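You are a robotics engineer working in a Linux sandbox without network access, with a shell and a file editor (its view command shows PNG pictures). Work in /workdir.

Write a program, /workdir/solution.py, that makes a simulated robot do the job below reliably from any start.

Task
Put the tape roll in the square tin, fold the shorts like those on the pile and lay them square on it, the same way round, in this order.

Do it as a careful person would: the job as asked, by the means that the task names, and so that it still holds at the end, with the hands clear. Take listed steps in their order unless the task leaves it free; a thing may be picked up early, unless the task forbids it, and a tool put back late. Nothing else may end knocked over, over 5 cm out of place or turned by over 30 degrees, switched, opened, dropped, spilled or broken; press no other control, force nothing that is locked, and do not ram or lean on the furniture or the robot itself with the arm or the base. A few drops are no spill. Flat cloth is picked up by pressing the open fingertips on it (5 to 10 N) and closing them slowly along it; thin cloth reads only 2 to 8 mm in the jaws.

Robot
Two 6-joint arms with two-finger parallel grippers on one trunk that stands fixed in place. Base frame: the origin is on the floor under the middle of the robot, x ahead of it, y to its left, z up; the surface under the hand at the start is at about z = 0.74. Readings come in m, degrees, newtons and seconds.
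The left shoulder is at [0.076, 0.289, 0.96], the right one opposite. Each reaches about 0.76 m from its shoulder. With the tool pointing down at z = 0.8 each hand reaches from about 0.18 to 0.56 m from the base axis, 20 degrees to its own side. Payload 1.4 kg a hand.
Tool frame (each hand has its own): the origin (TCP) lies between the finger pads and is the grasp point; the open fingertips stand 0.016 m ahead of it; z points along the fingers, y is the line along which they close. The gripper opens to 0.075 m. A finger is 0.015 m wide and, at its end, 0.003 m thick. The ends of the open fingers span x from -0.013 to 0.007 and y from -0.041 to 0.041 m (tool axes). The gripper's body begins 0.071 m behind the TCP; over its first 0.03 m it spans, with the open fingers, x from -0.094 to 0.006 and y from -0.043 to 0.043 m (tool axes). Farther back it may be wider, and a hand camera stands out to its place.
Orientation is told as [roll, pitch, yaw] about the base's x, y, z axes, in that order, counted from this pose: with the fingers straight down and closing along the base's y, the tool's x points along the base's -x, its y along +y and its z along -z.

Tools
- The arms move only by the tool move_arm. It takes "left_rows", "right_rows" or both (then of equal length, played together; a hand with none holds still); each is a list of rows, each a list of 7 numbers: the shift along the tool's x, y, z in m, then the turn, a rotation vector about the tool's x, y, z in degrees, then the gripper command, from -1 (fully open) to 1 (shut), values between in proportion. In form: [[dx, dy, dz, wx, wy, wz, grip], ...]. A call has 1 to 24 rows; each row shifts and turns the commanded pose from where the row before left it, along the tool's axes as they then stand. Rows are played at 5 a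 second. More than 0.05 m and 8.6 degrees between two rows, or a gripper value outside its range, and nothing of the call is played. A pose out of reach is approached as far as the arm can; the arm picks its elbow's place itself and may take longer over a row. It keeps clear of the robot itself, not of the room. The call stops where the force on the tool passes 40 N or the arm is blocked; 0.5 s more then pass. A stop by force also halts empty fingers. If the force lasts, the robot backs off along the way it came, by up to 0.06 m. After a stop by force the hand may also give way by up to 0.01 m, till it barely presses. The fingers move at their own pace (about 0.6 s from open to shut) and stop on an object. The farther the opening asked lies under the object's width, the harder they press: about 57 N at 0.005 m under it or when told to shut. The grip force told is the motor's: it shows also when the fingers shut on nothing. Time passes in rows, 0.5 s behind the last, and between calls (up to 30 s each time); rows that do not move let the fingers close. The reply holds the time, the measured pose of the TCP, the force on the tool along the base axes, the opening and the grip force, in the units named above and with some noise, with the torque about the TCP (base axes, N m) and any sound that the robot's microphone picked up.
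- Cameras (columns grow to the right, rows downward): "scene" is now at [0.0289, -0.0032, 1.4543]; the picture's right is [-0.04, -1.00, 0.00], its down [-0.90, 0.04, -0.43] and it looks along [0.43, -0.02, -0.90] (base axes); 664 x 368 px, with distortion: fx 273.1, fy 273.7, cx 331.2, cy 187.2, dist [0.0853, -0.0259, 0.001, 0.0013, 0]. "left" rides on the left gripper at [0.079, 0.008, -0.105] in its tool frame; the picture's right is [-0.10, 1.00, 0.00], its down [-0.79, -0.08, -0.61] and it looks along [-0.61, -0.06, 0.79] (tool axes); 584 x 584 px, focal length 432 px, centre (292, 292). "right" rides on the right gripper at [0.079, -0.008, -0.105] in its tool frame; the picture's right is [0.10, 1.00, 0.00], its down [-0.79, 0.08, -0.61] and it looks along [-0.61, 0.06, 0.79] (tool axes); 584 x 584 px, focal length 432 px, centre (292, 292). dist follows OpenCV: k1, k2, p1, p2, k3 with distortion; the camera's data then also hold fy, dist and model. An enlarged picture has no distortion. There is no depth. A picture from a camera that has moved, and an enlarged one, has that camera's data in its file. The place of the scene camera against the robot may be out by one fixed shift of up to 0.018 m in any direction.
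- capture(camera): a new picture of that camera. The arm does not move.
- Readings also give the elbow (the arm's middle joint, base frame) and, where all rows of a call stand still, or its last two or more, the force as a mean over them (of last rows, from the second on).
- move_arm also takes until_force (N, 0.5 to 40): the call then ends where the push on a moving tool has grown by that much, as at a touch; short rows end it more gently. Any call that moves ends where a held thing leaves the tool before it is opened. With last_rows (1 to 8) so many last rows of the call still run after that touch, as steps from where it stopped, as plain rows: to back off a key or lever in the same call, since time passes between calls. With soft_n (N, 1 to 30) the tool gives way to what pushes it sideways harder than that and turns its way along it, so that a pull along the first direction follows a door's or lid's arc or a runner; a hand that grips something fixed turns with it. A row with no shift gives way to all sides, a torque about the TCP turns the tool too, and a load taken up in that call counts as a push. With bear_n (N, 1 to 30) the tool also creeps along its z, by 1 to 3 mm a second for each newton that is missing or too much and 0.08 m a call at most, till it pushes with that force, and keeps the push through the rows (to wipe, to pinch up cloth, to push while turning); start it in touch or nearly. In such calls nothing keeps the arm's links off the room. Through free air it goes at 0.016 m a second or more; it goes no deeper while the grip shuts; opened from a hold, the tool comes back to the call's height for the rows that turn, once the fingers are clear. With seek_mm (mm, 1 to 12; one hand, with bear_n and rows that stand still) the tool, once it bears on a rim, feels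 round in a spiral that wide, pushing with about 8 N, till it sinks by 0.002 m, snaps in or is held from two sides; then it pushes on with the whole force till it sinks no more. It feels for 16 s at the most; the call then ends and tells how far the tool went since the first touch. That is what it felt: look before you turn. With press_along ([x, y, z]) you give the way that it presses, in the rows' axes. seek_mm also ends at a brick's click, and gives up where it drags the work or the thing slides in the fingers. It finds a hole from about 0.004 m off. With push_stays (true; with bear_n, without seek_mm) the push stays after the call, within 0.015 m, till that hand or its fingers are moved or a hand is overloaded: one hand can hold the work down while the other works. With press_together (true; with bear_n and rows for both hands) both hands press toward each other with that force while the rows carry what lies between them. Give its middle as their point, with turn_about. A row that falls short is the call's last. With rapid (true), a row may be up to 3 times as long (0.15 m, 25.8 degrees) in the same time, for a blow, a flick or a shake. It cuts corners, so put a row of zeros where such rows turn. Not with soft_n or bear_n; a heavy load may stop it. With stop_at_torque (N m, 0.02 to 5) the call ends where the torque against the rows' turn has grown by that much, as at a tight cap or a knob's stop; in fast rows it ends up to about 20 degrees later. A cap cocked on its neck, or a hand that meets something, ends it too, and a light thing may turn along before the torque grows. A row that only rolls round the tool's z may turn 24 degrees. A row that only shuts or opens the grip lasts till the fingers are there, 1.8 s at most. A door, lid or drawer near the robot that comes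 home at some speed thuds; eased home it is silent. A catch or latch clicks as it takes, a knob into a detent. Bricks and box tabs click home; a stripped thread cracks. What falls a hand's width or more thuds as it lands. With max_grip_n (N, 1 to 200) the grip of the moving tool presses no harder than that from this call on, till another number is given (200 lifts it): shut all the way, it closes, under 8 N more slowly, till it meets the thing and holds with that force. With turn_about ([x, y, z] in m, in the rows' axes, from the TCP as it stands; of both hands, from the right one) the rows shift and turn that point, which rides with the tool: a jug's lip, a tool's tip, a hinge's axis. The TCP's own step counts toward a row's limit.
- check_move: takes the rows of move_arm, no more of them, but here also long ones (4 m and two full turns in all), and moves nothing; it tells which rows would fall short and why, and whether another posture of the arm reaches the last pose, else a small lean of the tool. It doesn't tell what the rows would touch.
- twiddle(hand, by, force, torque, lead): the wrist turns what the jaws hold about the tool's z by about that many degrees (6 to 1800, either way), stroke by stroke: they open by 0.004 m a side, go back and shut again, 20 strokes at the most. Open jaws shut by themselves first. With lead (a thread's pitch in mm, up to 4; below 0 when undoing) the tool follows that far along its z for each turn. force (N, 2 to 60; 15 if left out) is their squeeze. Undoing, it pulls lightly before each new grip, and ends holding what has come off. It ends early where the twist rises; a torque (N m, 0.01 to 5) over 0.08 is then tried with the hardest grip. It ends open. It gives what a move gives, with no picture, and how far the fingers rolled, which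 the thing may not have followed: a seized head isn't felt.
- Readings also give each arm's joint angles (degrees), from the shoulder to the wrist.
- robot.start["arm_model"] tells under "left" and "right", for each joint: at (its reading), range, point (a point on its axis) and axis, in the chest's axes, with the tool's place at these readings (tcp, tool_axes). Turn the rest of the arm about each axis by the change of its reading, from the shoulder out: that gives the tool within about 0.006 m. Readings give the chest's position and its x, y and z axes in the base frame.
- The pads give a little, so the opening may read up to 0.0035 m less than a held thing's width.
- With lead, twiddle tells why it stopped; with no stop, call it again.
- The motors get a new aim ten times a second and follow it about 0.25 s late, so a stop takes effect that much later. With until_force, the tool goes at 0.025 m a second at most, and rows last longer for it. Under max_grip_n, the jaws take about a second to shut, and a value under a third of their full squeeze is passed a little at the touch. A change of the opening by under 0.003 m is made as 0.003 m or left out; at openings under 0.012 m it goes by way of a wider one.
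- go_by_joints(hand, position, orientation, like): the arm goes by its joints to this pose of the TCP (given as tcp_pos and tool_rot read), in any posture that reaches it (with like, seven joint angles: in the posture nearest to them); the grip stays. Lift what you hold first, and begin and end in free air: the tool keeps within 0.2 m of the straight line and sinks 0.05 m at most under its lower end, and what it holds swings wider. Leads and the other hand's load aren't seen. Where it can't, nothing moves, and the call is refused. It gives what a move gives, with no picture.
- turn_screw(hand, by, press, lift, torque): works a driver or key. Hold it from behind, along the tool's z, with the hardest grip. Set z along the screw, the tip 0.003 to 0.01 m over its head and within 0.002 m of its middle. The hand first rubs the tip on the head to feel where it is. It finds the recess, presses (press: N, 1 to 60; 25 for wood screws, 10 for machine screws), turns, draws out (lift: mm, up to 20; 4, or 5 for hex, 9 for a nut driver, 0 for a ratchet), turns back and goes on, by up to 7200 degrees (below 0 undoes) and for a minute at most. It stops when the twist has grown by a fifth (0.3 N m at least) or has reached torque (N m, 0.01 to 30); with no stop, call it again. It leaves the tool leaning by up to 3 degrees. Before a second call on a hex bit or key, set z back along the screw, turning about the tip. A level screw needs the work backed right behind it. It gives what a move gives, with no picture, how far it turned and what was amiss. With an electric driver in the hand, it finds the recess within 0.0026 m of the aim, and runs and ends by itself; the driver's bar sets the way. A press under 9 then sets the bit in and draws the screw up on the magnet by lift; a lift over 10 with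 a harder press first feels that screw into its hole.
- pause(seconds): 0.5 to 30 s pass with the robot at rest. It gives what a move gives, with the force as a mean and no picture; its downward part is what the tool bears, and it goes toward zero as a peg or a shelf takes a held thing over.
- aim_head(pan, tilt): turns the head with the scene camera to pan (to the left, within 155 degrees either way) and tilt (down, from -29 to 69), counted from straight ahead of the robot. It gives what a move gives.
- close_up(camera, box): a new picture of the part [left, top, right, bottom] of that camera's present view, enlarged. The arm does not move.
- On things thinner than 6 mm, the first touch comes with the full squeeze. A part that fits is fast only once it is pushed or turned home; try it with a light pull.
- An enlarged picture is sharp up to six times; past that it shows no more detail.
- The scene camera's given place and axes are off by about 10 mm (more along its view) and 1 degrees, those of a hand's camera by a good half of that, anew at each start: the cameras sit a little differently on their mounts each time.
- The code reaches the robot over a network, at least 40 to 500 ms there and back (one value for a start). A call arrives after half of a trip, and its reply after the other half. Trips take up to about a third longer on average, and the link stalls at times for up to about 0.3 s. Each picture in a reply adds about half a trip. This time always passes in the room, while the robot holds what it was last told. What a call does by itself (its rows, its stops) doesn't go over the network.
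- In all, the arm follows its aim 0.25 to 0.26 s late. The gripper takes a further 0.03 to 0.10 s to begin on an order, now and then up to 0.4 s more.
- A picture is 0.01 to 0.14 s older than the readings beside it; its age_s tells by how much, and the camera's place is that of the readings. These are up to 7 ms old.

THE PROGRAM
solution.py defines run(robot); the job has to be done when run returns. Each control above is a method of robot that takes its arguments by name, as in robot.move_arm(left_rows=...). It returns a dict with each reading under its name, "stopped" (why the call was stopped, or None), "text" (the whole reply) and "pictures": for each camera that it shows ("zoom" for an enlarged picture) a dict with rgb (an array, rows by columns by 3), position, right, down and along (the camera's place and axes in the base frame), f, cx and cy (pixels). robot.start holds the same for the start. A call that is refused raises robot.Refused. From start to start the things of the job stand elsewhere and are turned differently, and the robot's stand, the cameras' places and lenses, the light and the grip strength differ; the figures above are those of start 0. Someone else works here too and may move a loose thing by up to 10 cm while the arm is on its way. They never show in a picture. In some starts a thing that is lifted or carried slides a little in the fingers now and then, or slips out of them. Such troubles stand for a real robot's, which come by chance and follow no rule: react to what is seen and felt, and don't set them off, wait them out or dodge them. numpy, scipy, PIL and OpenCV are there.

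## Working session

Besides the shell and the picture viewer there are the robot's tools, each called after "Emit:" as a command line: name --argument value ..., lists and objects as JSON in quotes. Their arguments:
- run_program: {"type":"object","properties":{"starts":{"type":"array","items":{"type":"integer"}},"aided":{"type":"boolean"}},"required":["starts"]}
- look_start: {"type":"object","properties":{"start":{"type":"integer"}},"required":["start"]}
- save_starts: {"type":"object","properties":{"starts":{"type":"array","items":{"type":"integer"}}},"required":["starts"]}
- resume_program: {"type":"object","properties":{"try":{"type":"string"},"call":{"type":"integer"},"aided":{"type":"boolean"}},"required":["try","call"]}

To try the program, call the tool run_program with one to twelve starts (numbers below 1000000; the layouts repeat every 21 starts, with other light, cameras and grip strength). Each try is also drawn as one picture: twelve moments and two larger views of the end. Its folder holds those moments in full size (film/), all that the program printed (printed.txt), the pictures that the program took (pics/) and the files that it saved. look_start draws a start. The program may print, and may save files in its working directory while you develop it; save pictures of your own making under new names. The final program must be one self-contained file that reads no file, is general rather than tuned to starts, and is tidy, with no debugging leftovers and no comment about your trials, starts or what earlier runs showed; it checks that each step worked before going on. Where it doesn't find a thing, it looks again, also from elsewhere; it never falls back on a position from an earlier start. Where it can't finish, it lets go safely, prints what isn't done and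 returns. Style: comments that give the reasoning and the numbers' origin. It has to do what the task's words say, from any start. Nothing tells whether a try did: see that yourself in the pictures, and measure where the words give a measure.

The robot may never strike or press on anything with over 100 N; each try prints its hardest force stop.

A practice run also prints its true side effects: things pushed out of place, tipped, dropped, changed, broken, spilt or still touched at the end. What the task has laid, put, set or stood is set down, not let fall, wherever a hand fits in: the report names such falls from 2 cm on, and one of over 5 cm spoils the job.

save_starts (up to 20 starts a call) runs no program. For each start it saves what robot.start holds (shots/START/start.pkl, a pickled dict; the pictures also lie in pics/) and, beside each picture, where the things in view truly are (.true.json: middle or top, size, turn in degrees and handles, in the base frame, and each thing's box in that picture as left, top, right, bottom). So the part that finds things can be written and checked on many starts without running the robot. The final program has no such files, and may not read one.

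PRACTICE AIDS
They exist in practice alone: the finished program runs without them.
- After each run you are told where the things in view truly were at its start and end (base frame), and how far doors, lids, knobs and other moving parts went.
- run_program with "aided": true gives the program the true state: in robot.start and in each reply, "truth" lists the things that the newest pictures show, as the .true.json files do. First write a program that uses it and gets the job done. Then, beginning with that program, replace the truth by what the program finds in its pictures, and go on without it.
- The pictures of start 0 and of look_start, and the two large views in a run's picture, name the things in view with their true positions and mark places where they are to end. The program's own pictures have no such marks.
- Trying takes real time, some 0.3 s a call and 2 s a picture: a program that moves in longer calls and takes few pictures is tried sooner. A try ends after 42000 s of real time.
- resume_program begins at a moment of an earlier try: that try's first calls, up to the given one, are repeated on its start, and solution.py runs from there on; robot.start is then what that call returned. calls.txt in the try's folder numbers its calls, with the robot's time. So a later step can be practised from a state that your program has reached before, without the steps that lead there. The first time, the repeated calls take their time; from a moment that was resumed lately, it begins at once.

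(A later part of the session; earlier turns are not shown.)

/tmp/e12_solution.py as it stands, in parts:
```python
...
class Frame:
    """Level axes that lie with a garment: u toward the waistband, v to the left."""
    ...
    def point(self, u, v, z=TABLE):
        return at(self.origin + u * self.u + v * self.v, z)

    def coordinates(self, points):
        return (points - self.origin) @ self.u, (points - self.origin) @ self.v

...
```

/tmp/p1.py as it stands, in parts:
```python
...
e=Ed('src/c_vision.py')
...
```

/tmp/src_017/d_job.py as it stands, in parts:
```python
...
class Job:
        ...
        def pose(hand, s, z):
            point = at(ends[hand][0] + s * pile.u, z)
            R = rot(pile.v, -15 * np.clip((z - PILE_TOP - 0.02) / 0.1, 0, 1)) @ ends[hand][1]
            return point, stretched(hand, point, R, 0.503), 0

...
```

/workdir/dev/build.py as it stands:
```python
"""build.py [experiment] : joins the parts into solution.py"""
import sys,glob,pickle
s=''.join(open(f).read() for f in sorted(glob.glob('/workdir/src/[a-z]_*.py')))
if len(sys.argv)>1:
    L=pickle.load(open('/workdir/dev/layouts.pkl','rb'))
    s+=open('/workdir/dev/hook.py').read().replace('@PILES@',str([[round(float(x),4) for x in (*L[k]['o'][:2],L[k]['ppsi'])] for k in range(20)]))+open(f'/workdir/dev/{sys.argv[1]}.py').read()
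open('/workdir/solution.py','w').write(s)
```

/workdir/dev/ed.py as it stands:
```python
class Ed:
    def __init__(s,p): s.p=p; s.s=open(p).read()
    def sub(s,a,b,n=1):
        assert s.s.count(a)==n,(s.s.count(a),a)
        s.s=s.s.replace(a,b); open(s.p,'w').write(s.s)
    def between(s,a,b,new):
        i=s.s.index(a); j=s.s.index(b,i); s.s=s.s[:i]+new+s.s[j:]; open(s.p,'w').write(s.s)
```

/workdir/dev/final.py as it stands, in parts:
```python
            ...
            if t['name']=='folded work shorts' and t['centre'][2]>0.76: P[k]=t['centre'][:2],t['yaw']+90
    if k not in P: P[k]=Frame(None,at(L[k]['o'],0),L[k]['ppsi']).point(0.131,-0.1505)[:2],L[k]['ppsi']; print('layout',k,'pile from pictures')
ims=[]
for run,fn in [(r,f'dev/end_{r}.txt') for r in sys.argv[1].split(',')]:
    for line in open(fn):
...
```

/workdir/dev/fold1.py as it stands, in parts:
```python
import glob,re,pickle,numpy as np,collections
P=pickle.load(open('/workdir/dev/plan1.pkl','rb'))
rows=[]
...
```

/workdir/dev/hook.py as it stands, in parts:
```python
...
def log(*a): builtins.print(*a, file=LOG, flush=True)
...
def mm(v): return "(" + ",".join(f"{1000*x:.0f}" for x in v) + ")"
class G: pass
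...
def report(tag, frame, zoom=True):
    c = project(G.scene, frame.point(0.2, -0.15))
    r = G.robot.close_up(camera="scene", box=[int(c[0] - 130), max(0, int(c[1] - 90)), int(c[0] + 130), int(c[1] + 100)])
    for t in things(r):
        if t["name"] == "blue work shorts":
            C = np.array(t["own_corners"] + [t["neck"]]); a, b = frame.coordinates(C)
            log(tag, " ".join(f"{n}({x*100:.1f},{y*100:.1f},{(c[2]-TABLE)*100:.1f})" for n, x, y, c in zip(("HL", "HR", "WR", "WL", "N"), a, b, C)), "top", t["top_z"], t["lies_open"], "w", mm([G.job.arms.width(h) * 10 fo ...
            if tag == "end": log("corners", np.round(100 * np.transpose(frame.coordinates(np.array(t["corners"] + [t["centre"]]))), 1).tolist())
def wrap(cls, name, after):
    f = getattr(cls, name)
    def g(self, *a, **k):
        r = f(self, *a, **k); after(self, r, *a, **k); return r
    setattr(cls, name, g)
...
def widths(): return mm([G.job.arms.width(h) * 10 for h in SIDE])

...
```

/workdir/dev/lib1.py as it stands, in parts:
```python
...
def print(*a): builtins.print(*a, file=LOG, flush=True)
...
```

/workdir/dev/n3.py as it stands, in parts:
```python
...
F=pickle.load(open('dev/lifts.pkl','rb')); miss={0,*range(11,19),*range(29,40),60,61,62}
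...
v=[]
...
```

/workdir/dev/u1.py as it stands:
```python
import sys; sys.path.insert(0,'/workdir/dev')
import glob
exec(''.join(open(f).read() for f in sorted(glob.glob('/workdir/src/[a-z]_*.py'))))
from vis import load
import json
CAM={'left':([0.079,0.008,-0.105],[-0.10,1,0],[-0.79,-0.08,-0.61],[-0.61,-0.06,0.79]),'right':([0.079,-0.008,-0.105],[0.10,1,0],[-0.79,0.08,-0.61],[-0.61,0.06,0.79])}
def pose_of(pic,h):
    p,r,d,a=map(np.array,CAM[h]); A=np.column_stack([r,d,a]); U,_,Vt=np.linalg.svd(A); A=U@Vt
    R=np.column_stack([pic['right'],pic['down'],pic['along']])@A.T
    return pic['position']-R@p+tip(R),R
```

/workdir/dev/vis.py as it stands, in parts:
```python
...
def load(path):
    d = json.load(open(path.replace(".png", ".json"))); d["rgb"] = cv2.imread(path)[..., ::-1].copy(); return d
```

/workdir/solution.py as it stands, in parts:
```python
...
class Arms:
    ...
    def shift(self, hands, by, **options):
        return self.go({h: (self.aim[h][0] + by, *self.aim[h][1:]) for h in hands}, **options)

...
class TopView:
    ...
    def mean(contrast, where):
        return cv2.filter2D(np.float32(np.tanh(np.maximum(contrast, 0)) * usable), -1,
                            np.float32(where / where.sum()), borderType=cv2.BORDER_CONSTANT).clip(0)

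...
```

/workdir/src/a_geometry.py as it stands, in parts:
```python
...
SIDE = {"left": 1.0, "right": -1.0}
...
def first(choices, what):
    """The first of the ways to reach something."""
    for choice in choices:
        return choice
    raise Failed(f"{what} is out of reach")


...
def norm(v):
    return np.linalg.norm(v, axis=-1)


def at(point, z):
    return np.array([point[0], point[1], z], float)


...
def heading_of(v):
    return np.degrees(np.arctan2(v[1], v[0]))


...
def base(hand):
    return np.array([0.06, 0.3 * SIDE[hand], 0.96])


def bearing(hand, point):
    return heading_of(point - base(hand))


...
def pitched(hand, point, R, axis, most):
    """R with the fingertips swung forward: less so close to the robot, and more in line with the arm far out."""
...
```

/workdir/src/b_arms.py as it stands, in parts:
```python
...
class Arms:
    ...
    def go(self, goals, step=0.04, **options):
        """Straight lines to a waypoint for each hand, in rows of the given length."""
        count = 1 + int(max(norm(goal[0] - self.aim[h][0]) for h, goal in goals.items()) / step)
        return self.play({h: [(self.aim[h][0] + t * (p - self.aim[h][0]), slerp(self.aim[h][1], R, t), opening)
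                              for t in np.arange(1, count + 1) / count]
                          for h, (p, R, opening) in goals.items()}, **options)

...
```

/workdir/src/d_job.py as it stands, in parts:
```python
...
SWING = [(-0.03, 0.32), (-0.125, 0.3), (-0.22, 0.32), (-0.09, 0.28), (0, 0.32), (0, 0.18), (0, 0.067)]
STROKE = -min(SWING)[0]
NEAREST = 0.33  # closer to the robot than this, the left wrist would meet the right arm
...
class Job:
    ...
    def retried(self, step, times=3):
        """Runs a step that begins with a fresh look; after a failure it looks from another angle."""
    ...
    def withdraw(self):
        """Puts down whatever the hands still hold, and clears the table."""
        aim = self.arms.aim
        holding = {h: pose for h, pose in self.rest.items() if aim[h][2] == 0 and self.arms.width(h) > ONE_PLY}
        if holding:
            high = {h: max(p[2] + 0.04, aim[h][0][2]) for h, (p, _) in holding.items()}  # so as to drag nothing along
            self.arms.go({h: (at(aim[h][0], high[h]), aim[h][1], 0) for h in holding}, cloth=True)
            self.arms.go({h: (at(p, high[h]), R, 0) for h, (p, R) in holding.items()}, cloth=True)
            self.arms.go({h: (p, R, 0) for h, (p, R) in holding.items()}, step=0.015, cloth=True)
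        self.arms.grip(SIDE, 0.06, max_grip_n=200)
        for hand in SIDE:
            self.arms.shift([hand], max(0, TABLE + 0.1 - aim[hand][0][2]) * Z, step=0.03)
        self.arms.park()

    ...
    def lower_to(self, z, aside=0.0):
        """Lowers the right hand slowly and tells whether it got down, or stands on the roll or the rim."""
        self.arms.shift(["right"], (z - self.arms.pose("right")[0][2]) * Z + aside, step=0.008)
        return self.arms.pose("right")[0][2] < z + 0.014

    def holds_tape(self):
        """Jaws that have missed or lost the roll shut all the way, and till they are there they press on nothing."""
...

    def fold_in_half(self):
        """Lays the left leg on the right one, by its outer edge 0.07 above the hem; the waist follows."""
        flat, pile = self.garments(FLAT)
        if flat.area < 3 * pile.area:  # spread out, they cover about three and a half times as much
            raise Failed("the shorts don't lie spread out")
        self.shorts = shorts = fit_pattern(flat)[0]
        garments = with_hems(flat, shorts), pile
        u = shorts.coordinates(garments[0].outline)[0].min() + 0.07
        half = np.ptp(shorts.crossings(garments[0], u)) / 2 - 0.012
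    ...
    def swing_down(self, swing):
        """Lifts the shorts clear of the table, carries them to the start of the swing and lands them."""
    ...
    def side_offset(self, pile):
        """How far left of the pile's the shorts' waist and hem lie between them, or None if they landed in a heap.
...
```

```bash
cd /workdir; cat > /tmp/p.py <<'E'
exec(open('dev/ed.py').read()); e=Ed('src/d_job.py')
e.sub("""* Z + aside, step=0.008)
""","""* Z + aside, step=0.008)
        if self.arms.pose("right")[0][2] > z + 0.006:  # at long reach, the joints' friction holds it up by 0.01 or more
            self.arms.shift(["right"], -0.008 * Z)
""")
e.sub("""max(p[2] + 0.04, aim[h][0][2]) for h, (p, _) in holding.items()}  # so as to drag nothing along""",
      """max(p[2] + 0.065, aim[h][0][2]) for h, (p, _) in holding.items()}  # over the rim despite sag""")
E
python /tmp/p.py; python dev/build.py; awk 'length>120' solution.py; python dev/piles.py 103 -1 4 0.001; python dev/final.py 091,092,093,094,103 | grep -v layout | awk '{print $1,$1%21,$8,$10,$13}' > /tmp/f.txt; python - <<'E'
import numpy as np
A=np.loadtxt('/tmp/f.txt'); print(A[:,2:].mean(0).round(2),A[:,2:].std(0).round(2),np.corrcoef(A[:,2],A[:,4])[0,1])
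for k in range(21):
    B=A[A[:,1]==k]; print(k,'right',B[:,2],'far',B[:,3],'left',B[:,4])
E
```

```text
[-0.34 -0.17 -1.11] [1.1  0.74 1.03] 0.31141763326755084
0 right [-0.2 -1.1  0.4] far [0.6 0.5 0.8] left [1.1 0.2 0.5]
1 right [-0.4 -2.  -1.7 -1.4] far [-0.9 -0.5 -0.7 -0.4] left [-2.8 -3.5 -1.7 -2.3]
2 right [ 1.6 -0.5  1.5] far [-0.3  0.5 -0.4] left [-0.2 -2.5 -1.2]
3 right [ 1.1  0.6 -1.5  0.2] far [-0.3 -0.7 -0.3  0.7] left [-1.3 -0.7 -1.6  0.1]
4 right [-1.3 -1.5 -1.8] far [0.5 1.9 0.7] left [-1.7 -0.6 -1.9]
5 right [-1.6 -0.1] far [-0.5  1.3] left [-0.7 -0.4]
6 right [-1.  -0.5] far [1.2 0.5] left [-2.7  1. ]
7 right [-1.5 -1. ] far [0.1 0.1] left [-1.4 -0.1]
8 right [-0.5 -0. ] far [-1.  -0.2] left [-1.9 -1. ]
9 right [0.4 1.1 1. ] far [-0.3 -0.2 -1.2] left [-1.5 -0.8 -2.6]
10 right [-1.6  0.3] far [-0.4  0.4] left [-2.6 -1.3]
11 right [-1.5 -3.  -0.4] far [-1.  -0.4 -0.7] left [-2.3 -1.6 -0.9]
12 right [-1.8 -1.1] far [-1.  -0.8] left [-1.1 -0.8]
13 right [-1.4  0.7 -0.9] far [-1.2 -1.3 -1.3] left [-2.2 -2.7 -2.4]
14 right [-0.7  1.3 -1.3] far [-0.2 -0.7 -0.4] left [-1.4 -0.8 -1.4]
15 right [-0.9  0.4 -0.6] far [-0.8 -1.6 -0.3] left [-1.8 -0.2 -1.4]
16 right [ 0.5  1.2 -0. ] far [ 0.3  0.3 -0.9] left [-1.3 -0.7 -0.6]
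17 right [ 0.   0.8 -0.7] far [ 0.4 -0.4 -0.5] left [-0.7 -1.4 -1.7]
18 right [0.7 1.2 0.4] far [-0.7  0.5  0.4] left [ 0.2  0.5 -0.1]
19 right [-1.3 -2.1 -0.5] far [-0.1 -0.6 -1.5] left [-2.3  0.1  0.9]
20 right [0.1 1.  0.7 1.8] far [1.2 0.9 0.3 0.2] left [ 0.2 -0.6 -0.7 -1.2]
```

View /workdir/m0.png

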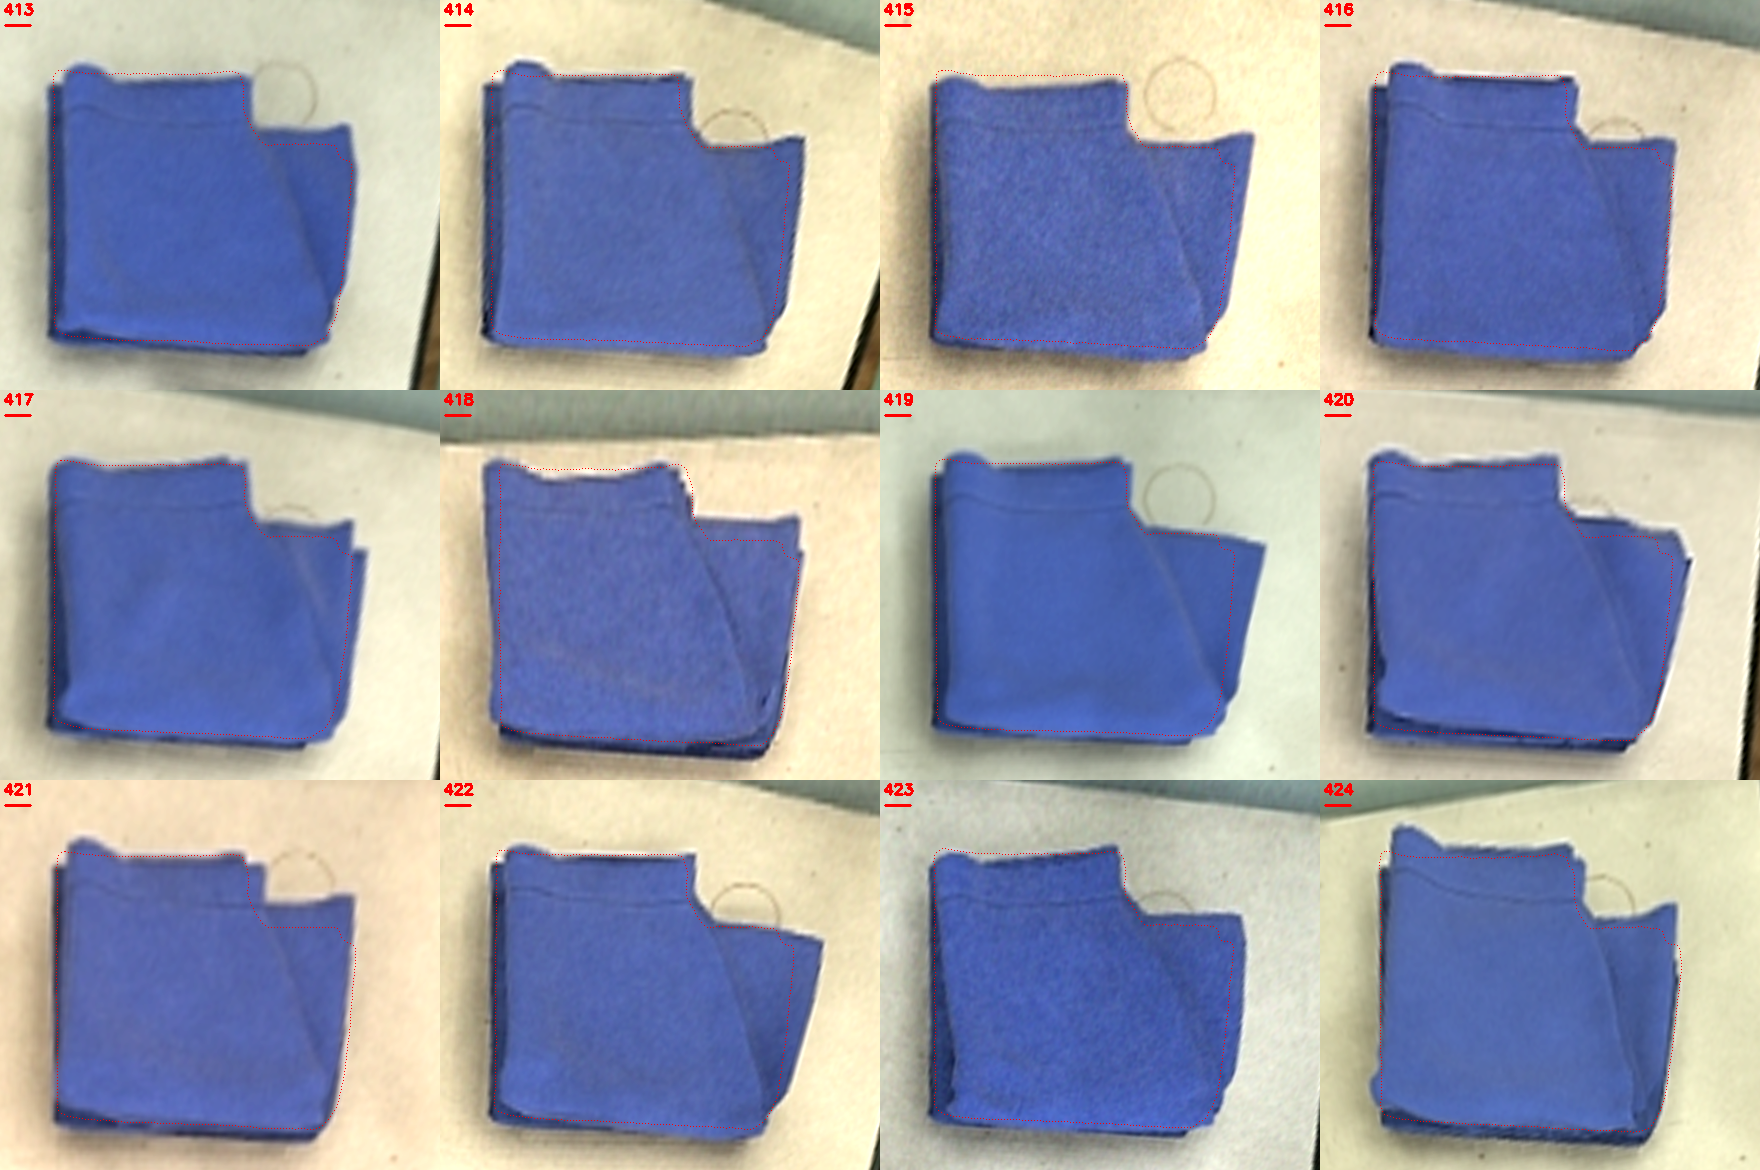

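```bash
cd /workdir; cat > dev/end_095.txt <<'E'
366 [[0.567, -0.495, 0.773], [0.605, -0.494, 0.772], [0.64, -0.369, 0.777], [0.637, -0.321, 0.787],[0.6, -0.175, 0.774]]
387 [[0.556, -0.493, 0.77], [0.588, -0.507, 0.768], [0.653, -0.374, 0.776], [0.644, -0.335, 0.788],[0.617, -0.178, 0.775]]
345 [[0.563, -0.509, 0.759], [0.6, -0.491, 0.775], [0.647, -0.337, 0.774], [0.636, -0.344, 0.791],[0.589, -0.157, 0.791]]
335 [[0.57, -0.479, 0.761], [0.612, -0.48, 0.768], [0.687, -0.347, 0.776], [0.673, -0.33, 0.792],[0.666, -0.152, 0.784]]
331 [[0.579, -0.469, 0.773], [0.591, -0.489, 0.791], [0.672, -0.361, 0.776], [0.647, -0.359, 0.79],[0.664, -0.173, 0.792]]
398 [[0.574, -0.459, 0.774], [0.61, -0.478, 0.778], [0.692, -0.353, 0.775], [0.675, -0.336, 0.79],[0.673, -0.156, 0.78]]
412 [[0.715, -0.392, 0.778], [0.74, -0.36, 0.773], [0.746, -0.278, 0.776], [0.727, -0.289, 0.794],[0.679, -0.107, 0.795]]
381 [[0.662, -0.441, 0.773], [0.69, -0.448, 0.784], [0.732, -0.349, 0.775], [0.712, -0.357, 0.788],[0.716, -0.169, 0.795]]
382 [[0.685, -0.37, 0.773], [0.689, -0.391, 0.786], [0.794, -0.284, 0.777], [0.773, -0.272, 0.791],[0.824, -0.091, 0.786]]
379 [[0.666, -0.385, 0.773], [0.686, -0.384, 0.779], [0.756, -0.275, 0.776], [0.735, -0.275, 0.79],[0.749, -0.09, 0.794]]
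389 [[0.697, -0.31, 0.774], [0.721, -0.3, 0.784], [0.768, -0.2, 0.777], [0.741, -0.208, 0.792],[0.729, -0.025, 0.797]]
324 [[0.567, -0.495, 0.771], [0.602, -0.49, 0.77], [0.641, -0.357, 0.776], [0.632, -0.337, 0.79],[0.597, -0.164, 0.778]]
E
cat > dev/reg2.py <<'E'
src=open('/workdir/dev/final.py').read(); exec(src[:src.index('ims=[]')].replace("; print('layout',k,'pile from pictures')",""))
S=pickle.load(open('dev/plan1.pkl','rb'))
rows=[]
for r in sys.argv[1].split(','):
    for line in open(f'dev/end_{r}.txt'):
        s,rest=line.split(' ',1); k=int(s)%21; c,h=P[k]; F=Frame(None,at(c,0),h); u,v=F.coordinates(np.array(eval(rest)))
        o=F.point(-0.13,0.11)
        rows.append(dict(k=k,right=100*(-v.min()-.1585),waist=100*((v[2]+v[3])/2+0.19-.1585),px=c[0],py=c[1],ph=h,sx=(S[k]['start'][0]+S[k]['end'][0])/2,ex=S[k]['end'][0],sy=S[k]['end'][1],sh=S[k]['heading'],
             dh=h-S[k]['heading'],bl=h-bearing('left',o),br=h-bearing('right',F.point(-0.13,-0.11)),dl=norm((o-base('left'))[:2]),bear=heading_of(c)))
D={n:np.array([r[n] for r in rows]) for n in rows[0]}; D['width']=D['right']+D['waist']; D['centre']=(D['waist']-D['right'])/2
from itertools import combinations
feats='px py ph sx ex sy sh dh bl br dl bear'.split()
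for t in ('right','waist','width','centre'):
    y=D[t]; res=[]
    for n in (0,1,2):
        for f in combinations(feats,n):
            X=np.c_[np.ones(len(y)),*[D[a]-D[a].mean() for a in f]]; e=np.zeros(len(y))
            for k in set(D['k']):
                m=D['k']==k; e[m]=y[m]-X[m]@np.linalg.lstsq(X[~m],y[~m],rcond=None)[0]
            res.append((n,round(float(np.sqrt((e**2).mean())),2),f,np.linalg.lstsq(X,y,rcond=None)[0].round(3).tolist()))
    within=np.sqrt(sum(((y[D['k']==k]-y[D['k']==k].mean())**2).sum() for k in set(D['k']))/(len(y)-21))
    print(t,'within',within.round(2))
    for n in (0,1,2): print('  ',sorted(r[1:] for r in res if r[0]==n)[:3])
print({a:D[a].mean().round(3).item() for a in feats})
for k in sorted(set(D['k']),key=lambda k:D['bear'][D['k']==k][0]):
    m=D['k']==k; print(k,*[f"{a} {D[a][m][0]:.2f}" for a in ('px','py','ph','ex','sy','sh','bear')],'width',D['width'][m].round(1),'centre',D['centre'][m].mean().round(1))
E
python dev/reg2.py 091,092,093,094,095,103
```

```text
right within 0.88
   [(1.21, (), [-0.253])]
   [(1.0, ('ex',), [-0.253, -13.645]), (1.02, ('bear',), [-0.253, -0.09]), (1.02, ('px',), [-0.253, -8.891])]
   [(0.98, ('py', 'bear'), [-0.253, 17.239, -0.253]), (0.99, ('ex', 'sy'), [-0.253, -10.893, -4.654]), (1.0, ('ex', 'bear'), [-0.253, -8.511, -0.043])]
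waist within 0.78
   [(0.94, (), [-0.659])]
   [(0.93, ('sy',), [-0.659, -4.405]), (0.94, ('bear',), [-0.659, -0.024]), (0.94, ('py',), [-0.659, -2.787])]
   [(0.93, ('dh', 'bear'), [-0.659, -0.028, -0.041]), (0.93, ('ph', 'sy'), [-0.659, -0.021, -5.085]), (0.93, ('px', 'bear'), [-0.659, 6.618, -0.081])]
width within 1.33
   [(1.83, (), [-0.912])]
   [(1.64, ('ex',), [-0.912, -16.562]), (1.65, ('bear',), [-0.912, -0.113]), (1.67, ('sy',), [-0.912, -15.297])]
   [(1.62, ('ex', 'sy'), [-0.912, -11.363, -8.79]), (1.63, ('ex', 'dl'), [-0.912, -18.87, 11.273]), (1.66, ('ex', 'bear'), [-0.912, -8.693, -0.065])]
centre within 0.49
   [(0.58, (), [-0.203])]
   [(0.5, ('px',), [-0.203, 4.143]), (0.52, ('ex',), [-0.203, 5.364]), (0.53, ('bear',), [-0.203, 0.033])]
   [(0.49, ('py', 'bear'), [-0.203, -12.571, 0.152]), (0.5, ('px', 'bl'), [-0.203, 3.534, -0.005]), (0.5, ('px', 'br'), [-0.203, 3.64, -0.004])]
{'px': 0.613, 'py': -0.268, 'ph': 3.784, 'sx': 0.313, 'ex': 0.3, 'sy': -0.062, 'sh': -1.754, 'dh': 5.538, 'bl': 52.04, 'br': 15.812, 'dl': 0.634, 'bear': -23.97}
15 px 0.56 py -0.39 ph 5.00 ex 0.29 sy -0.12 sh -12.72 bear -34.59 width [-2.4  0.3 -1.7] centre -0.3
9 px 0.51 py -0.34 ph 11.00 ex 0.25 sy -0.12 sh -2.89 bear -33.87 width [-0.7  1.4 -0.5  1.3  1.1  2.3  0.7] centre -0.7
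16 px 0.54 py -0.32 ph -3.00 ex 0.26 sy -0.12 sh -5.05 bear -30.53 width [-0.2  0.8  0.5 -0.2] centre -0.5
20 px 0.55 py -0.31 ph -2.00 ex 0.24 sy -0.10 sh -5.29 bear -29.33 width [1.  0.6 0.5 1.7 0.9 1.3] centre -0.4
3 px 0.60 py -0.32 ph 3.00 ex 0.25 sy -0.10 sh -3.19 bear -27.97 width [ 0.1  0.  -2.8 -3.4  0.4] centre -0.2
2 px 0.55 py -0.28 ph 0.00 ex 0.26 sy -0.02 sh -12.58 bear -27.31 width [ 1.8 -2.5  0.3] centre -0.9
17 px 0.57 py -0.28 ph 1.00 ex 0.26 sy -0.03 sh -8.24 bear -26.44 width [-0.3 -0.5 -2.1] centre -0.5
0 px 0.68 py -0.32 ph 2.00 ex 0.34 sy -0.09 sh -2.21 bear -25.50 width [ 0.8 -0.3  0.9] centre 0.5
6 px 0.68 py -0.32 ph 16.00 ex 0.36 sy -0.13 sh 1.73 bear -25.31 width [-2.9  1.1] centre 0.3
13 px 0.61 py -0.28 ph 21.00 ex 0.29 sy -0.10 sh 5.42 bear -24.73 width [-3.2 -1.2 -2.6 -3.3] centre -0.4
18 px 0.63 py -0.28 ph 7.00 ex 0.29 sy -0.07 sh -0.63 bear -24.15 width [1.6 1.8 0.6] centre -0.1
14 px 0.63 py -0.26 ph 10.52 ex 0.35 sy -0.06 sh -0.05 bear -22.49 width [-1.5  0.8 -2.4] centre -0.3
10 px 0.62 py -0.25 ph 6.00 ex 0.32 sy -0.02 sh -1.71 bear -21.74 width [-3.6 -0.1] centre -0.3
5 px 0.58 py -0.23 ph -14.00 ex 0.27 sy -0.01 sh -1.69 bear -21.29 width [-2.5  0.4] centre 0.3
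1 px 0.62 py -0.23 ph 0.00 ex 0.33 sy -0.03 sh -2.60 bear -20.24 width [-2.6 -4.3 -2.8 -1.7 -2.8] centre -0.3
4 px 0.67 py -0.22 ph -12.00 ex 0.32 sy -0.01 sh -3.64 bear -18.38 width [-2.8 -1.2  0.3 -3.2] centre 0.2
12 px 0.74 py -0.23 ph -15.10 ex 0.39 sy -0.05 sh 4.76 bear -17.20 width [-3.  -1.9] centre 0.2
11 px 0.62 py -0.18 ph 12.16 ex 0.33 sy 0.02 sh 1.89 bear -16.45 width [-3.7 -3.9 -1.  -3.5] centre 0.2
7 px 0.73 py -0.14 ph 10.96 ex 0.39 sy 0.02 sh 10.31 bear -10.68 width [-2.6 -1.2] centre 0.3
19 px 0.78 py -0.11 ph 3.28 ex 0.39 sy 0.01 sh 5.16 bear -8.11 width [-3.4 -2.2  0.4] centre 0.4
8 px 0.75 py -0.09 ph 12.84 ex 0.37 sy 0.01 sh 13.55 bear -6.57 width [-1.6 -1. ] centre -0.4
```

```bash
cd /workdir; cat > dev/e25.py <<'E'
def pile_of(): return G.seen
def _taken(s, r): G.seen = r[0]; log("  lifted", widths())
wrap(Job, "take_up", _taken)
wrap(Job, "fold_in_half", lambda s, r: report("folded", G.shorts))
_notch = fringe
def fringe(*a):
    r = _notch(*a); report("up", G.shorts); return r
def run(robot):
    self = job = Job(robot); job.retried(job.check_cameras); job.retried(job.fold_in_half, 4)
    pile, ends = self.retried(self.take_up)
    offsets = {h: 0.008 * SIDE[h] * pile.v - self.misread[h][0] for h in SIDE}
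    def poses(ahead, height, leftward=0.0):
        points = {h: p + ahead * pile.u + leftward * pile.v + height * Z + offsets[h] for h, (p, _) in ends.items()}
        pitch = np.interp(height, [0.02, 0.12], [55, 70])
        return {h: (p, pitched(h, p, ends[h][1], pile.v, pitch), 0) for h, p in points.items()}
    def swing(far, k=-0.22):
        scale = min(1, (pile.origin[0] + far - NEAREST) / STROKE)
        with suppress(Failed):
            return [poses(far + scale * ahead, up, k * far) for ahead, up in SWING]
    reach = first(filter(swing, np.arange(0.155, 0, -0.005)), "the pile")
    far = min(reach, max(np.clip(reach - 0.015, 0.05, 0.12), NEAREST + STROKE - pile.origin[0]))
    short = min(0.05, far - 0.015)
    for k, tilt in ((-0.22, 0), (-0.22, 0), (-0.22, 0.01), (-0.22, -0.01), (0.1, 0)):
        S = [{h: (p + tilt * SIDE[h] * Z, R, w) for h, (p, R, w) in W.items()} for W in swing(far, k)]
        self.swing_down(S)
        for h in SIDE:
            offsets[h][2] = (self.arms.aim[h][0] - self.arms.pose(h)[0] - self.misread[h][0])[2]
        self.arms.go(poses(far - 0.015, 0.038, k * far), step=0.015, cloth=True)
        self.arms.go(poses(max(far - 0.035, short), 0.036), step=0.015, cloth=True)
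        self.arms.go(poses(short, 0.026), step=0.015, cloth=True)
        aside = self.side_offset(pile)
        log("hands", k, tilt, round(far, 3), aside and round(aside, 3), *[mm(pile.coordinates(self.arms.pose(h)[0] + self.misread[h][0])) for h in SIDE])
        report("mid", pile)
E
python dev/build.py e25
```

```text
(no output)
```

Emit:
run_program --starts '[379,389,412,381,419,417,422,424]' --aided true

```text
start 379: the program ran to its end; ended at 147 s after 96 calls; force stops 0; side effects: ws shorts is still touched; picture: runs/107_start379/film.png
truly, at the start (base frame, m): tape roll middle [0.308, -0.116, 0.749], turned 5.0 degrees; tin top [0.36, -0.309, 0.744], turned -92.0 degrees; blue work shorts middle [0.507, 0.245, 0.743], its own corners (two of the hem, then the upper outer ends) [[0.283, 0.572, 0.747], [0.255, -0.061, 0.746], [0.74, 0.036, 0.747], [0.756, 0.429, 0.751]], the middle of its top edge [0.749, 0.234, 0.742], 100% lying open; square tin middle [0.36, -0.309, 0.755], turned -92.0 degrees; folded work shorts middle [0.621, -0.23, 0.764], turned -90.0 degrees; folded work shorts middle [0.614, -0.242, 0.748], turned -93.0 degrees
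truly, at the end (base frame, m): tape roll middle [0.307, -0.12, 0.749], turned 6.0 degrees; tin top [0.36, -0.309, 0.744], turned -92.0 degrees; blue work shorts middle [0.644, -0.208, 0.784], its own corners (two of the hem, then the upper outer ends) [[0.705, -0.352, 0.756], [0.727, -0.365, 0.763], [0.789, -0.283, 0.743], [0.772, -0.279, 0.782]], the middle of its top edge [0.791, -0.098, 0.77], 29% lying open; folded work shorts middle [0.613, -0.228, 0.764], turned -90.0 degrees; folded work shorts middle [0.613, -0.242, 0.748], turned -93.0 degrees; square tin middle [0.36, -0.309, 0.755], turned -92.0 degrees

start 389: the program ran to its end; ended at 174 s after 94 calls; force stops 0; side effects: ws shorts is still touched; picture: runs/107_start389/film.png
truly, at the start (base frame, m): tape roll middle [0.395, -0.055, 0.749], turned 36.0 degrees; tin top [0.382, -0.251, 0.744], turned -89.0 degrees; blue work shorts middle [0.493, 0.312, 0.743], its own corners (two of the hem, then the upper outer ends) [[0.248, 0.623, 0.747], [0.262, -0.011, 0.746], [0.739, 0.119, 0.747], [0.73, 0.511, 0.751]], the middle of its top edge [0.735, 0.317, 0.742], 100% lying open; square tin middle [0.382, -0.251, 0.755], turned -89.0 degrees; folded work shorts middle [0.623, -0.182, 0.764], turned -78.0 degrees; folded work shorts middle [0.62, -0.189, 0.748], turned -81.0 degrees
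truly, at the end (base frame, m): tape roll middle [0.395, -0.055, 0.749], turned 36.0 degrees; tin top [0.382, -0.251, 0.744], turned -89.0 degrees; blue work shorts middle [0.642, -0.159, 0.786], its own corners (two of the hem, then the upper outer ends) [[0.74, -0.297, 0.751], [0.761, -0.301, 0.757], [0.796, -0.188, 0.746], [0.787, -0.189, 0.779]], the middle of its top edge [0.756, -0.01, 0.785], 29% lying open; folded work shorts middle [0.623, -0.182, 0.764], turned -78.0 degrees; folded work shorts middle [0.62, -0.189, 0.748], turned -81.0 degrees; square tin middle [0.382, -0.251, 0.755], turned -89.0 degrees

start 412: the program ran to its end; ended at 154 s after 94 calls; force stops 0; side effects: ws shorts is still touched; picture: runs/107_start412/film.png
truly, at the start (base frame, m): tape roll middle [0.353, -0.149, 0.749], turned -175.0 degrees; tin top [0.353, -0.365, 0.744], turned -85.0 degrees; blue work shorts middle [0.431, 0.203, 0.743], its own corners (two of the hem, then the upper outer ends) [[0.169, 0.501, 0.747], [0.219, -0.132, 0.746], [0.688, 0.025, 0.747], [0.656, 0.416, 0.751]], the middle of its top edge [0.672, 0.222, 0.742], 100% lying open; square tin middle [0.353, -0.365, 0.755], turned -85.0 degrees; folded work shorts middle [0.61, -0.281, 0.764], turned -69.0 degrees; folded work shorts middle [0.605, -0.285, 0.748], turned -72.0 degrees
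truly, at the end (base frame, m): tape roll middle [0.353, -0.149, 0.749], turned -175.0 degrees; tin top [0.353, -0.365, 0.744], turned -85.0 degrees; blue work shorts middle [0.628, -0.248, 0.785], its own corners (two of the hem, then the upper outer ends) [[0.72, -0.363, 0.773], [0.757, -0.376, 0.748], [0.79, -0.241, 0.745], [0.77, -0.272, 0.785]], the middle of its top edge [0.725, -0.096, 0.788], 29% lying open; folded work shorts middle [0.61, -0.281, 0.764], turned -69.0 degrees; folded work shorts middle [0.605, -0.285, 0.748], turned -72.0 degrees; square tin middle [0.353, -0.365, 0.755], turned -85.0 degrees

start 381: the program ran to its end; ended at 131 s after 91 calls; force stops 0; side effects: ws shorts is still touched; picture: runs/107_start381/film.png
truly, at the start (base frame, m): tape roll middle [0.3, -0.24, 0.749], turned 80.0 degrees; tin top [0.298, -0.38, 0.744], turned -93.0 degrees; blue work shorts middle [0.451, 0.173, 0.743], its own corners (two of the hem, then the upper outer ends) [[0.231, 0.503, 0.747], [0.197, -0.131, 0.746], [0.682, -0.038, 0.747], [0.703, 0.354, 0.751]], the middle of its top edge [0.693, 0.16, 0.742], 100% lying open; square tin middle [0.298, -0.38, 0.755], turned -93.0 degrees; folded work shorts middle [0.597, -0.317, 0.764], turned -87.0 degrees; folded work shorts middle [0.592, -0.326, 0.748], turned -89.0 degrees
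truly, at the end (base frame, m): tape roll middle [0.3, -0.24, 0.749], turned 80.0 degrees; tin top [0.298, -0.38, 0.744], turned -93.0 degrees; blue work shorts middle [0.622, -0.285, 0.784], its own corners (two of the hem, then the upper outer ends) [[0.704, -0.42, 0.766], [0.727, -0.423, 0.78], [0.778, -0.335, 0.744], [0.759, -0.358, 0.768]], the middle of its top edge [0.77, -0.169, 0.776], 29% lying open; folded work shorts middle [0.597, -0.317, 0.764], turned -87.0 degrees; folded work shorts middle [0.592, -0.326, 0.748], turned -89.0 degrees; square tin middle [0.298, -0.38, 0.755], turned -93.0 degrees

start 419: the program ran to its end; ended at 147 s after 91 calls; force stops 0; side effects: ws shorts is still touched; picture: runs/107_start419/film.png
truly, at the start (base frame, m): tape roll middle [0.303, -0.216, 0.749], turned -4.0 degrees; tin top [0.279, -0.384, 0.744], turned -95.0 degrees; blue work shorts middle [0.449, 0.164, 0.743], its own corners (two of the hem, then the upper outer ends) [[0.238, 0.5, 0.747], [0.185, -0.132, 0.746], [0.673, -0.054, 0.747], [0.705, 0.338, 0.751]], the middle of its top edge [0.69, 0.144, 0.742], 100% lying open; square tin middle [0.279, -0.384, 0.755], turned -95.0 degrees; folded work shorts middle [0.55, -0.309, 0.764], turned -92.0 degrees; folded work shorts middle [0.542, -0.321, 0.748], turned -94.0 degrees
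truly, at the end (base frame, m): tape roll middle [0.303, -0.216, 0.749], turned -4.0 degrees; tin top [0.279, -0.384, 0.744], turned -95.0 degrees; blue work shorts middle [0.577, -0.281, 0.786], its own corners (two of the hem, then the upper outer ends) [[0.637, -0.424, 0.771], [0.642, -0.453, 0.772], [0.737, -0.316, 0.743], [0.711, -0.346, 0.768]], the middle of its top edge [0.72, -0.159, 0.79], 30% lying open; folded work shorts middle [0.549, -0.309, 0.764], turned -92.0 degrees; folded work shorts middle [0.542, -0.321, 0.748], turned -94.0 degrees; square tin middle [0.279, -0.384, 0.755], turned -95.0 degrees

start 417: the program ran to its end; ended at 158 s after 106 calls; force stops 0; side effects: ws shorts is still touched; picture: runs/107_start417/film.png
truly, at the start (base frame, m): tape roll middle [0.376, -0.219, 0.749], turned -78.0 degrees; tin top [0.332, -0.359, 0.744], turned -91.0 degrees; blue work shorts middle [0.466, 0.198, 0.743], its own corners (two of the hem, then the upper outer ends) [[0.235, 0.52, 0.747], [0.222, -0.114, 0.746], [0.704, -0.005, 0.747], [0.711, 0.388, 0.751]], the middle of its top edge [0.708, 0.193, 0.742], 100% lying open; square tin middle [0.332, -0.359, 0.755], turned -91.0 degrees; folded work shorts middle [0.629, -0.282, 0.764], turned -83.0 degrees; folded work shorts middle [0.625, -0.29, 0.748], turned -85.0 degrees
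truly, at the end (base frame, m): tape roll middle [0.376, -0.219, 0.749], turned -78.0 degrees; tin top [0.332, -0.359, 0.744], turned -91.0 degrees; blue work shorts middle [0.643, -0.257, 0.787], its own corners (two of the hem, then the upper outer ends) [[0.707, -0.414, 0.773], [0.743, -0.417, 0.756], [0.805, -0.274, 0.744], [0.783, -0.294, 0.789]], the middle of its top edge [0.765, -0.107, 0.795], 31% lying open; folded work shorts middle [0.629, -0.282, 0.764], turned -83.0 degrees; folded work shorts middle [0.625, -0.29, 0.748], turned -85.0 degrees; square tin middle [0.332, -0.359, 0.755], turned -91.0 degrees

start 422: the program ran to its end; ended at 152 s after 97 calls; force stops 0; side effects: ws shorts is still touched; picture: runs/107_start422/film.png
truly, at the start (base frame, m): tape roll middle [0.365, -0.108, 0.749], turned -81.0 degrees; tin top [0.263, -0.305, 0.744], turned -103.0 degrees; blue work shorts middle [0.507, 0.214, 0.743], its own corners (two of the hem, then the upper outer ends) [[0.345, 0.576, 0.747], [0.205, -0.043, 0.746], [0.699, -0.033, 0.747], [0.785, 0.351, 0.751]], the middle of its top edge [0.743, 0.161, 0.742], 100% lying open; square tin middle [0.263, -0.305, 0.755], turned -103.0 degrees; folded work shorts middle [0.55, -0.284, 0.764], turned -90.0 degrees; folded work shorts middle [0.546, -0.289, 0.748], turned -93.0 degrees
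truly, at the end (base frame, m): tape roll middle [0.365, -0.108, 0.749], turned -81.0 degrees; tin top [0.263, -0.305, 0.744], turned -103.0 degrees; blue work shorts middle [0.577, -0.272, 0.785], its own corners (two of the hem, then the upper outer ends) [[0.627, -0.425, 0.756], [0.651, -0.422, 0.759], [0.721, -0.343, 0.748], [0.708, -0.328, 0.786]], the middle of its top edge [0.722, -0.152, 0.77], 29% lying open; folded work shorts middle [0.55, -0.284, 0.764], turned -90.0 degrees; folded work shorts middle [0.546, -0.289, 0.748], turned -93.0 degrees; square tin middle [0.263, -0.305, 0.755], turned -103.0 degrees

start 424: the program ran to its end; ended at 165 s after 103 calls; force stops 0; side effects: ws shorts is still touched; picture: runs/107_start424/film.png
truly, at the start (base frame, m): tape roll middle [0.391, -0.118, 0.749], turned 75.0 degrees; tin top [0.367, -0.285, 0.744], turned -93.0 degrees; blue work shorts middle [0.524, 0.266, 0.743], its own corners (two of the hem, then the upper outer ends) [[0.306, 0.597, 0.747], [0.267, -0.036, 0.746], [0.753, 0.053, 0.747], [0.777, 0.446, 0.751]], the middle of its top edge [0.766, 0.251, 0.742], 100% lying open; square tin middle [0.367, -0.285, 0.755], turned -93.0 degrees; folded work shorts middle [0.665, -0.221, 0.764], turned -102.0 degrees; folded work shorts middle [0.658, -0.224, 0.748], turned -104.0 degrees
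truly, at the end (base frame, m): tape roll middle [0.391, -0.118, 0.749], turned 75.0 degrees; tin top [0.367, -0.285, 0.744], turned -93.0 degrees; blue work shorts middle [0.686, -0.204, 0.787], its own corners (two of the hem, then the upper outer ends) [[0.699, -0.297, 0.774], [0.732, -0.379, 0.742], [0.82, -0.298, 0.743], [0.796, -0.3, 0.773]], the middle of its top edge [0.859, -0.124, 0.773], 29% lying open; folded work shorts middle [0.638, -0.21, 0.764], turned -106.0 degrees; folded work shorts middle [0.653, -0.222, 0.748], turned -104.0 degrees; square tin middle [0.367, -0.285, 0.755], turned -93.0 degrees
```

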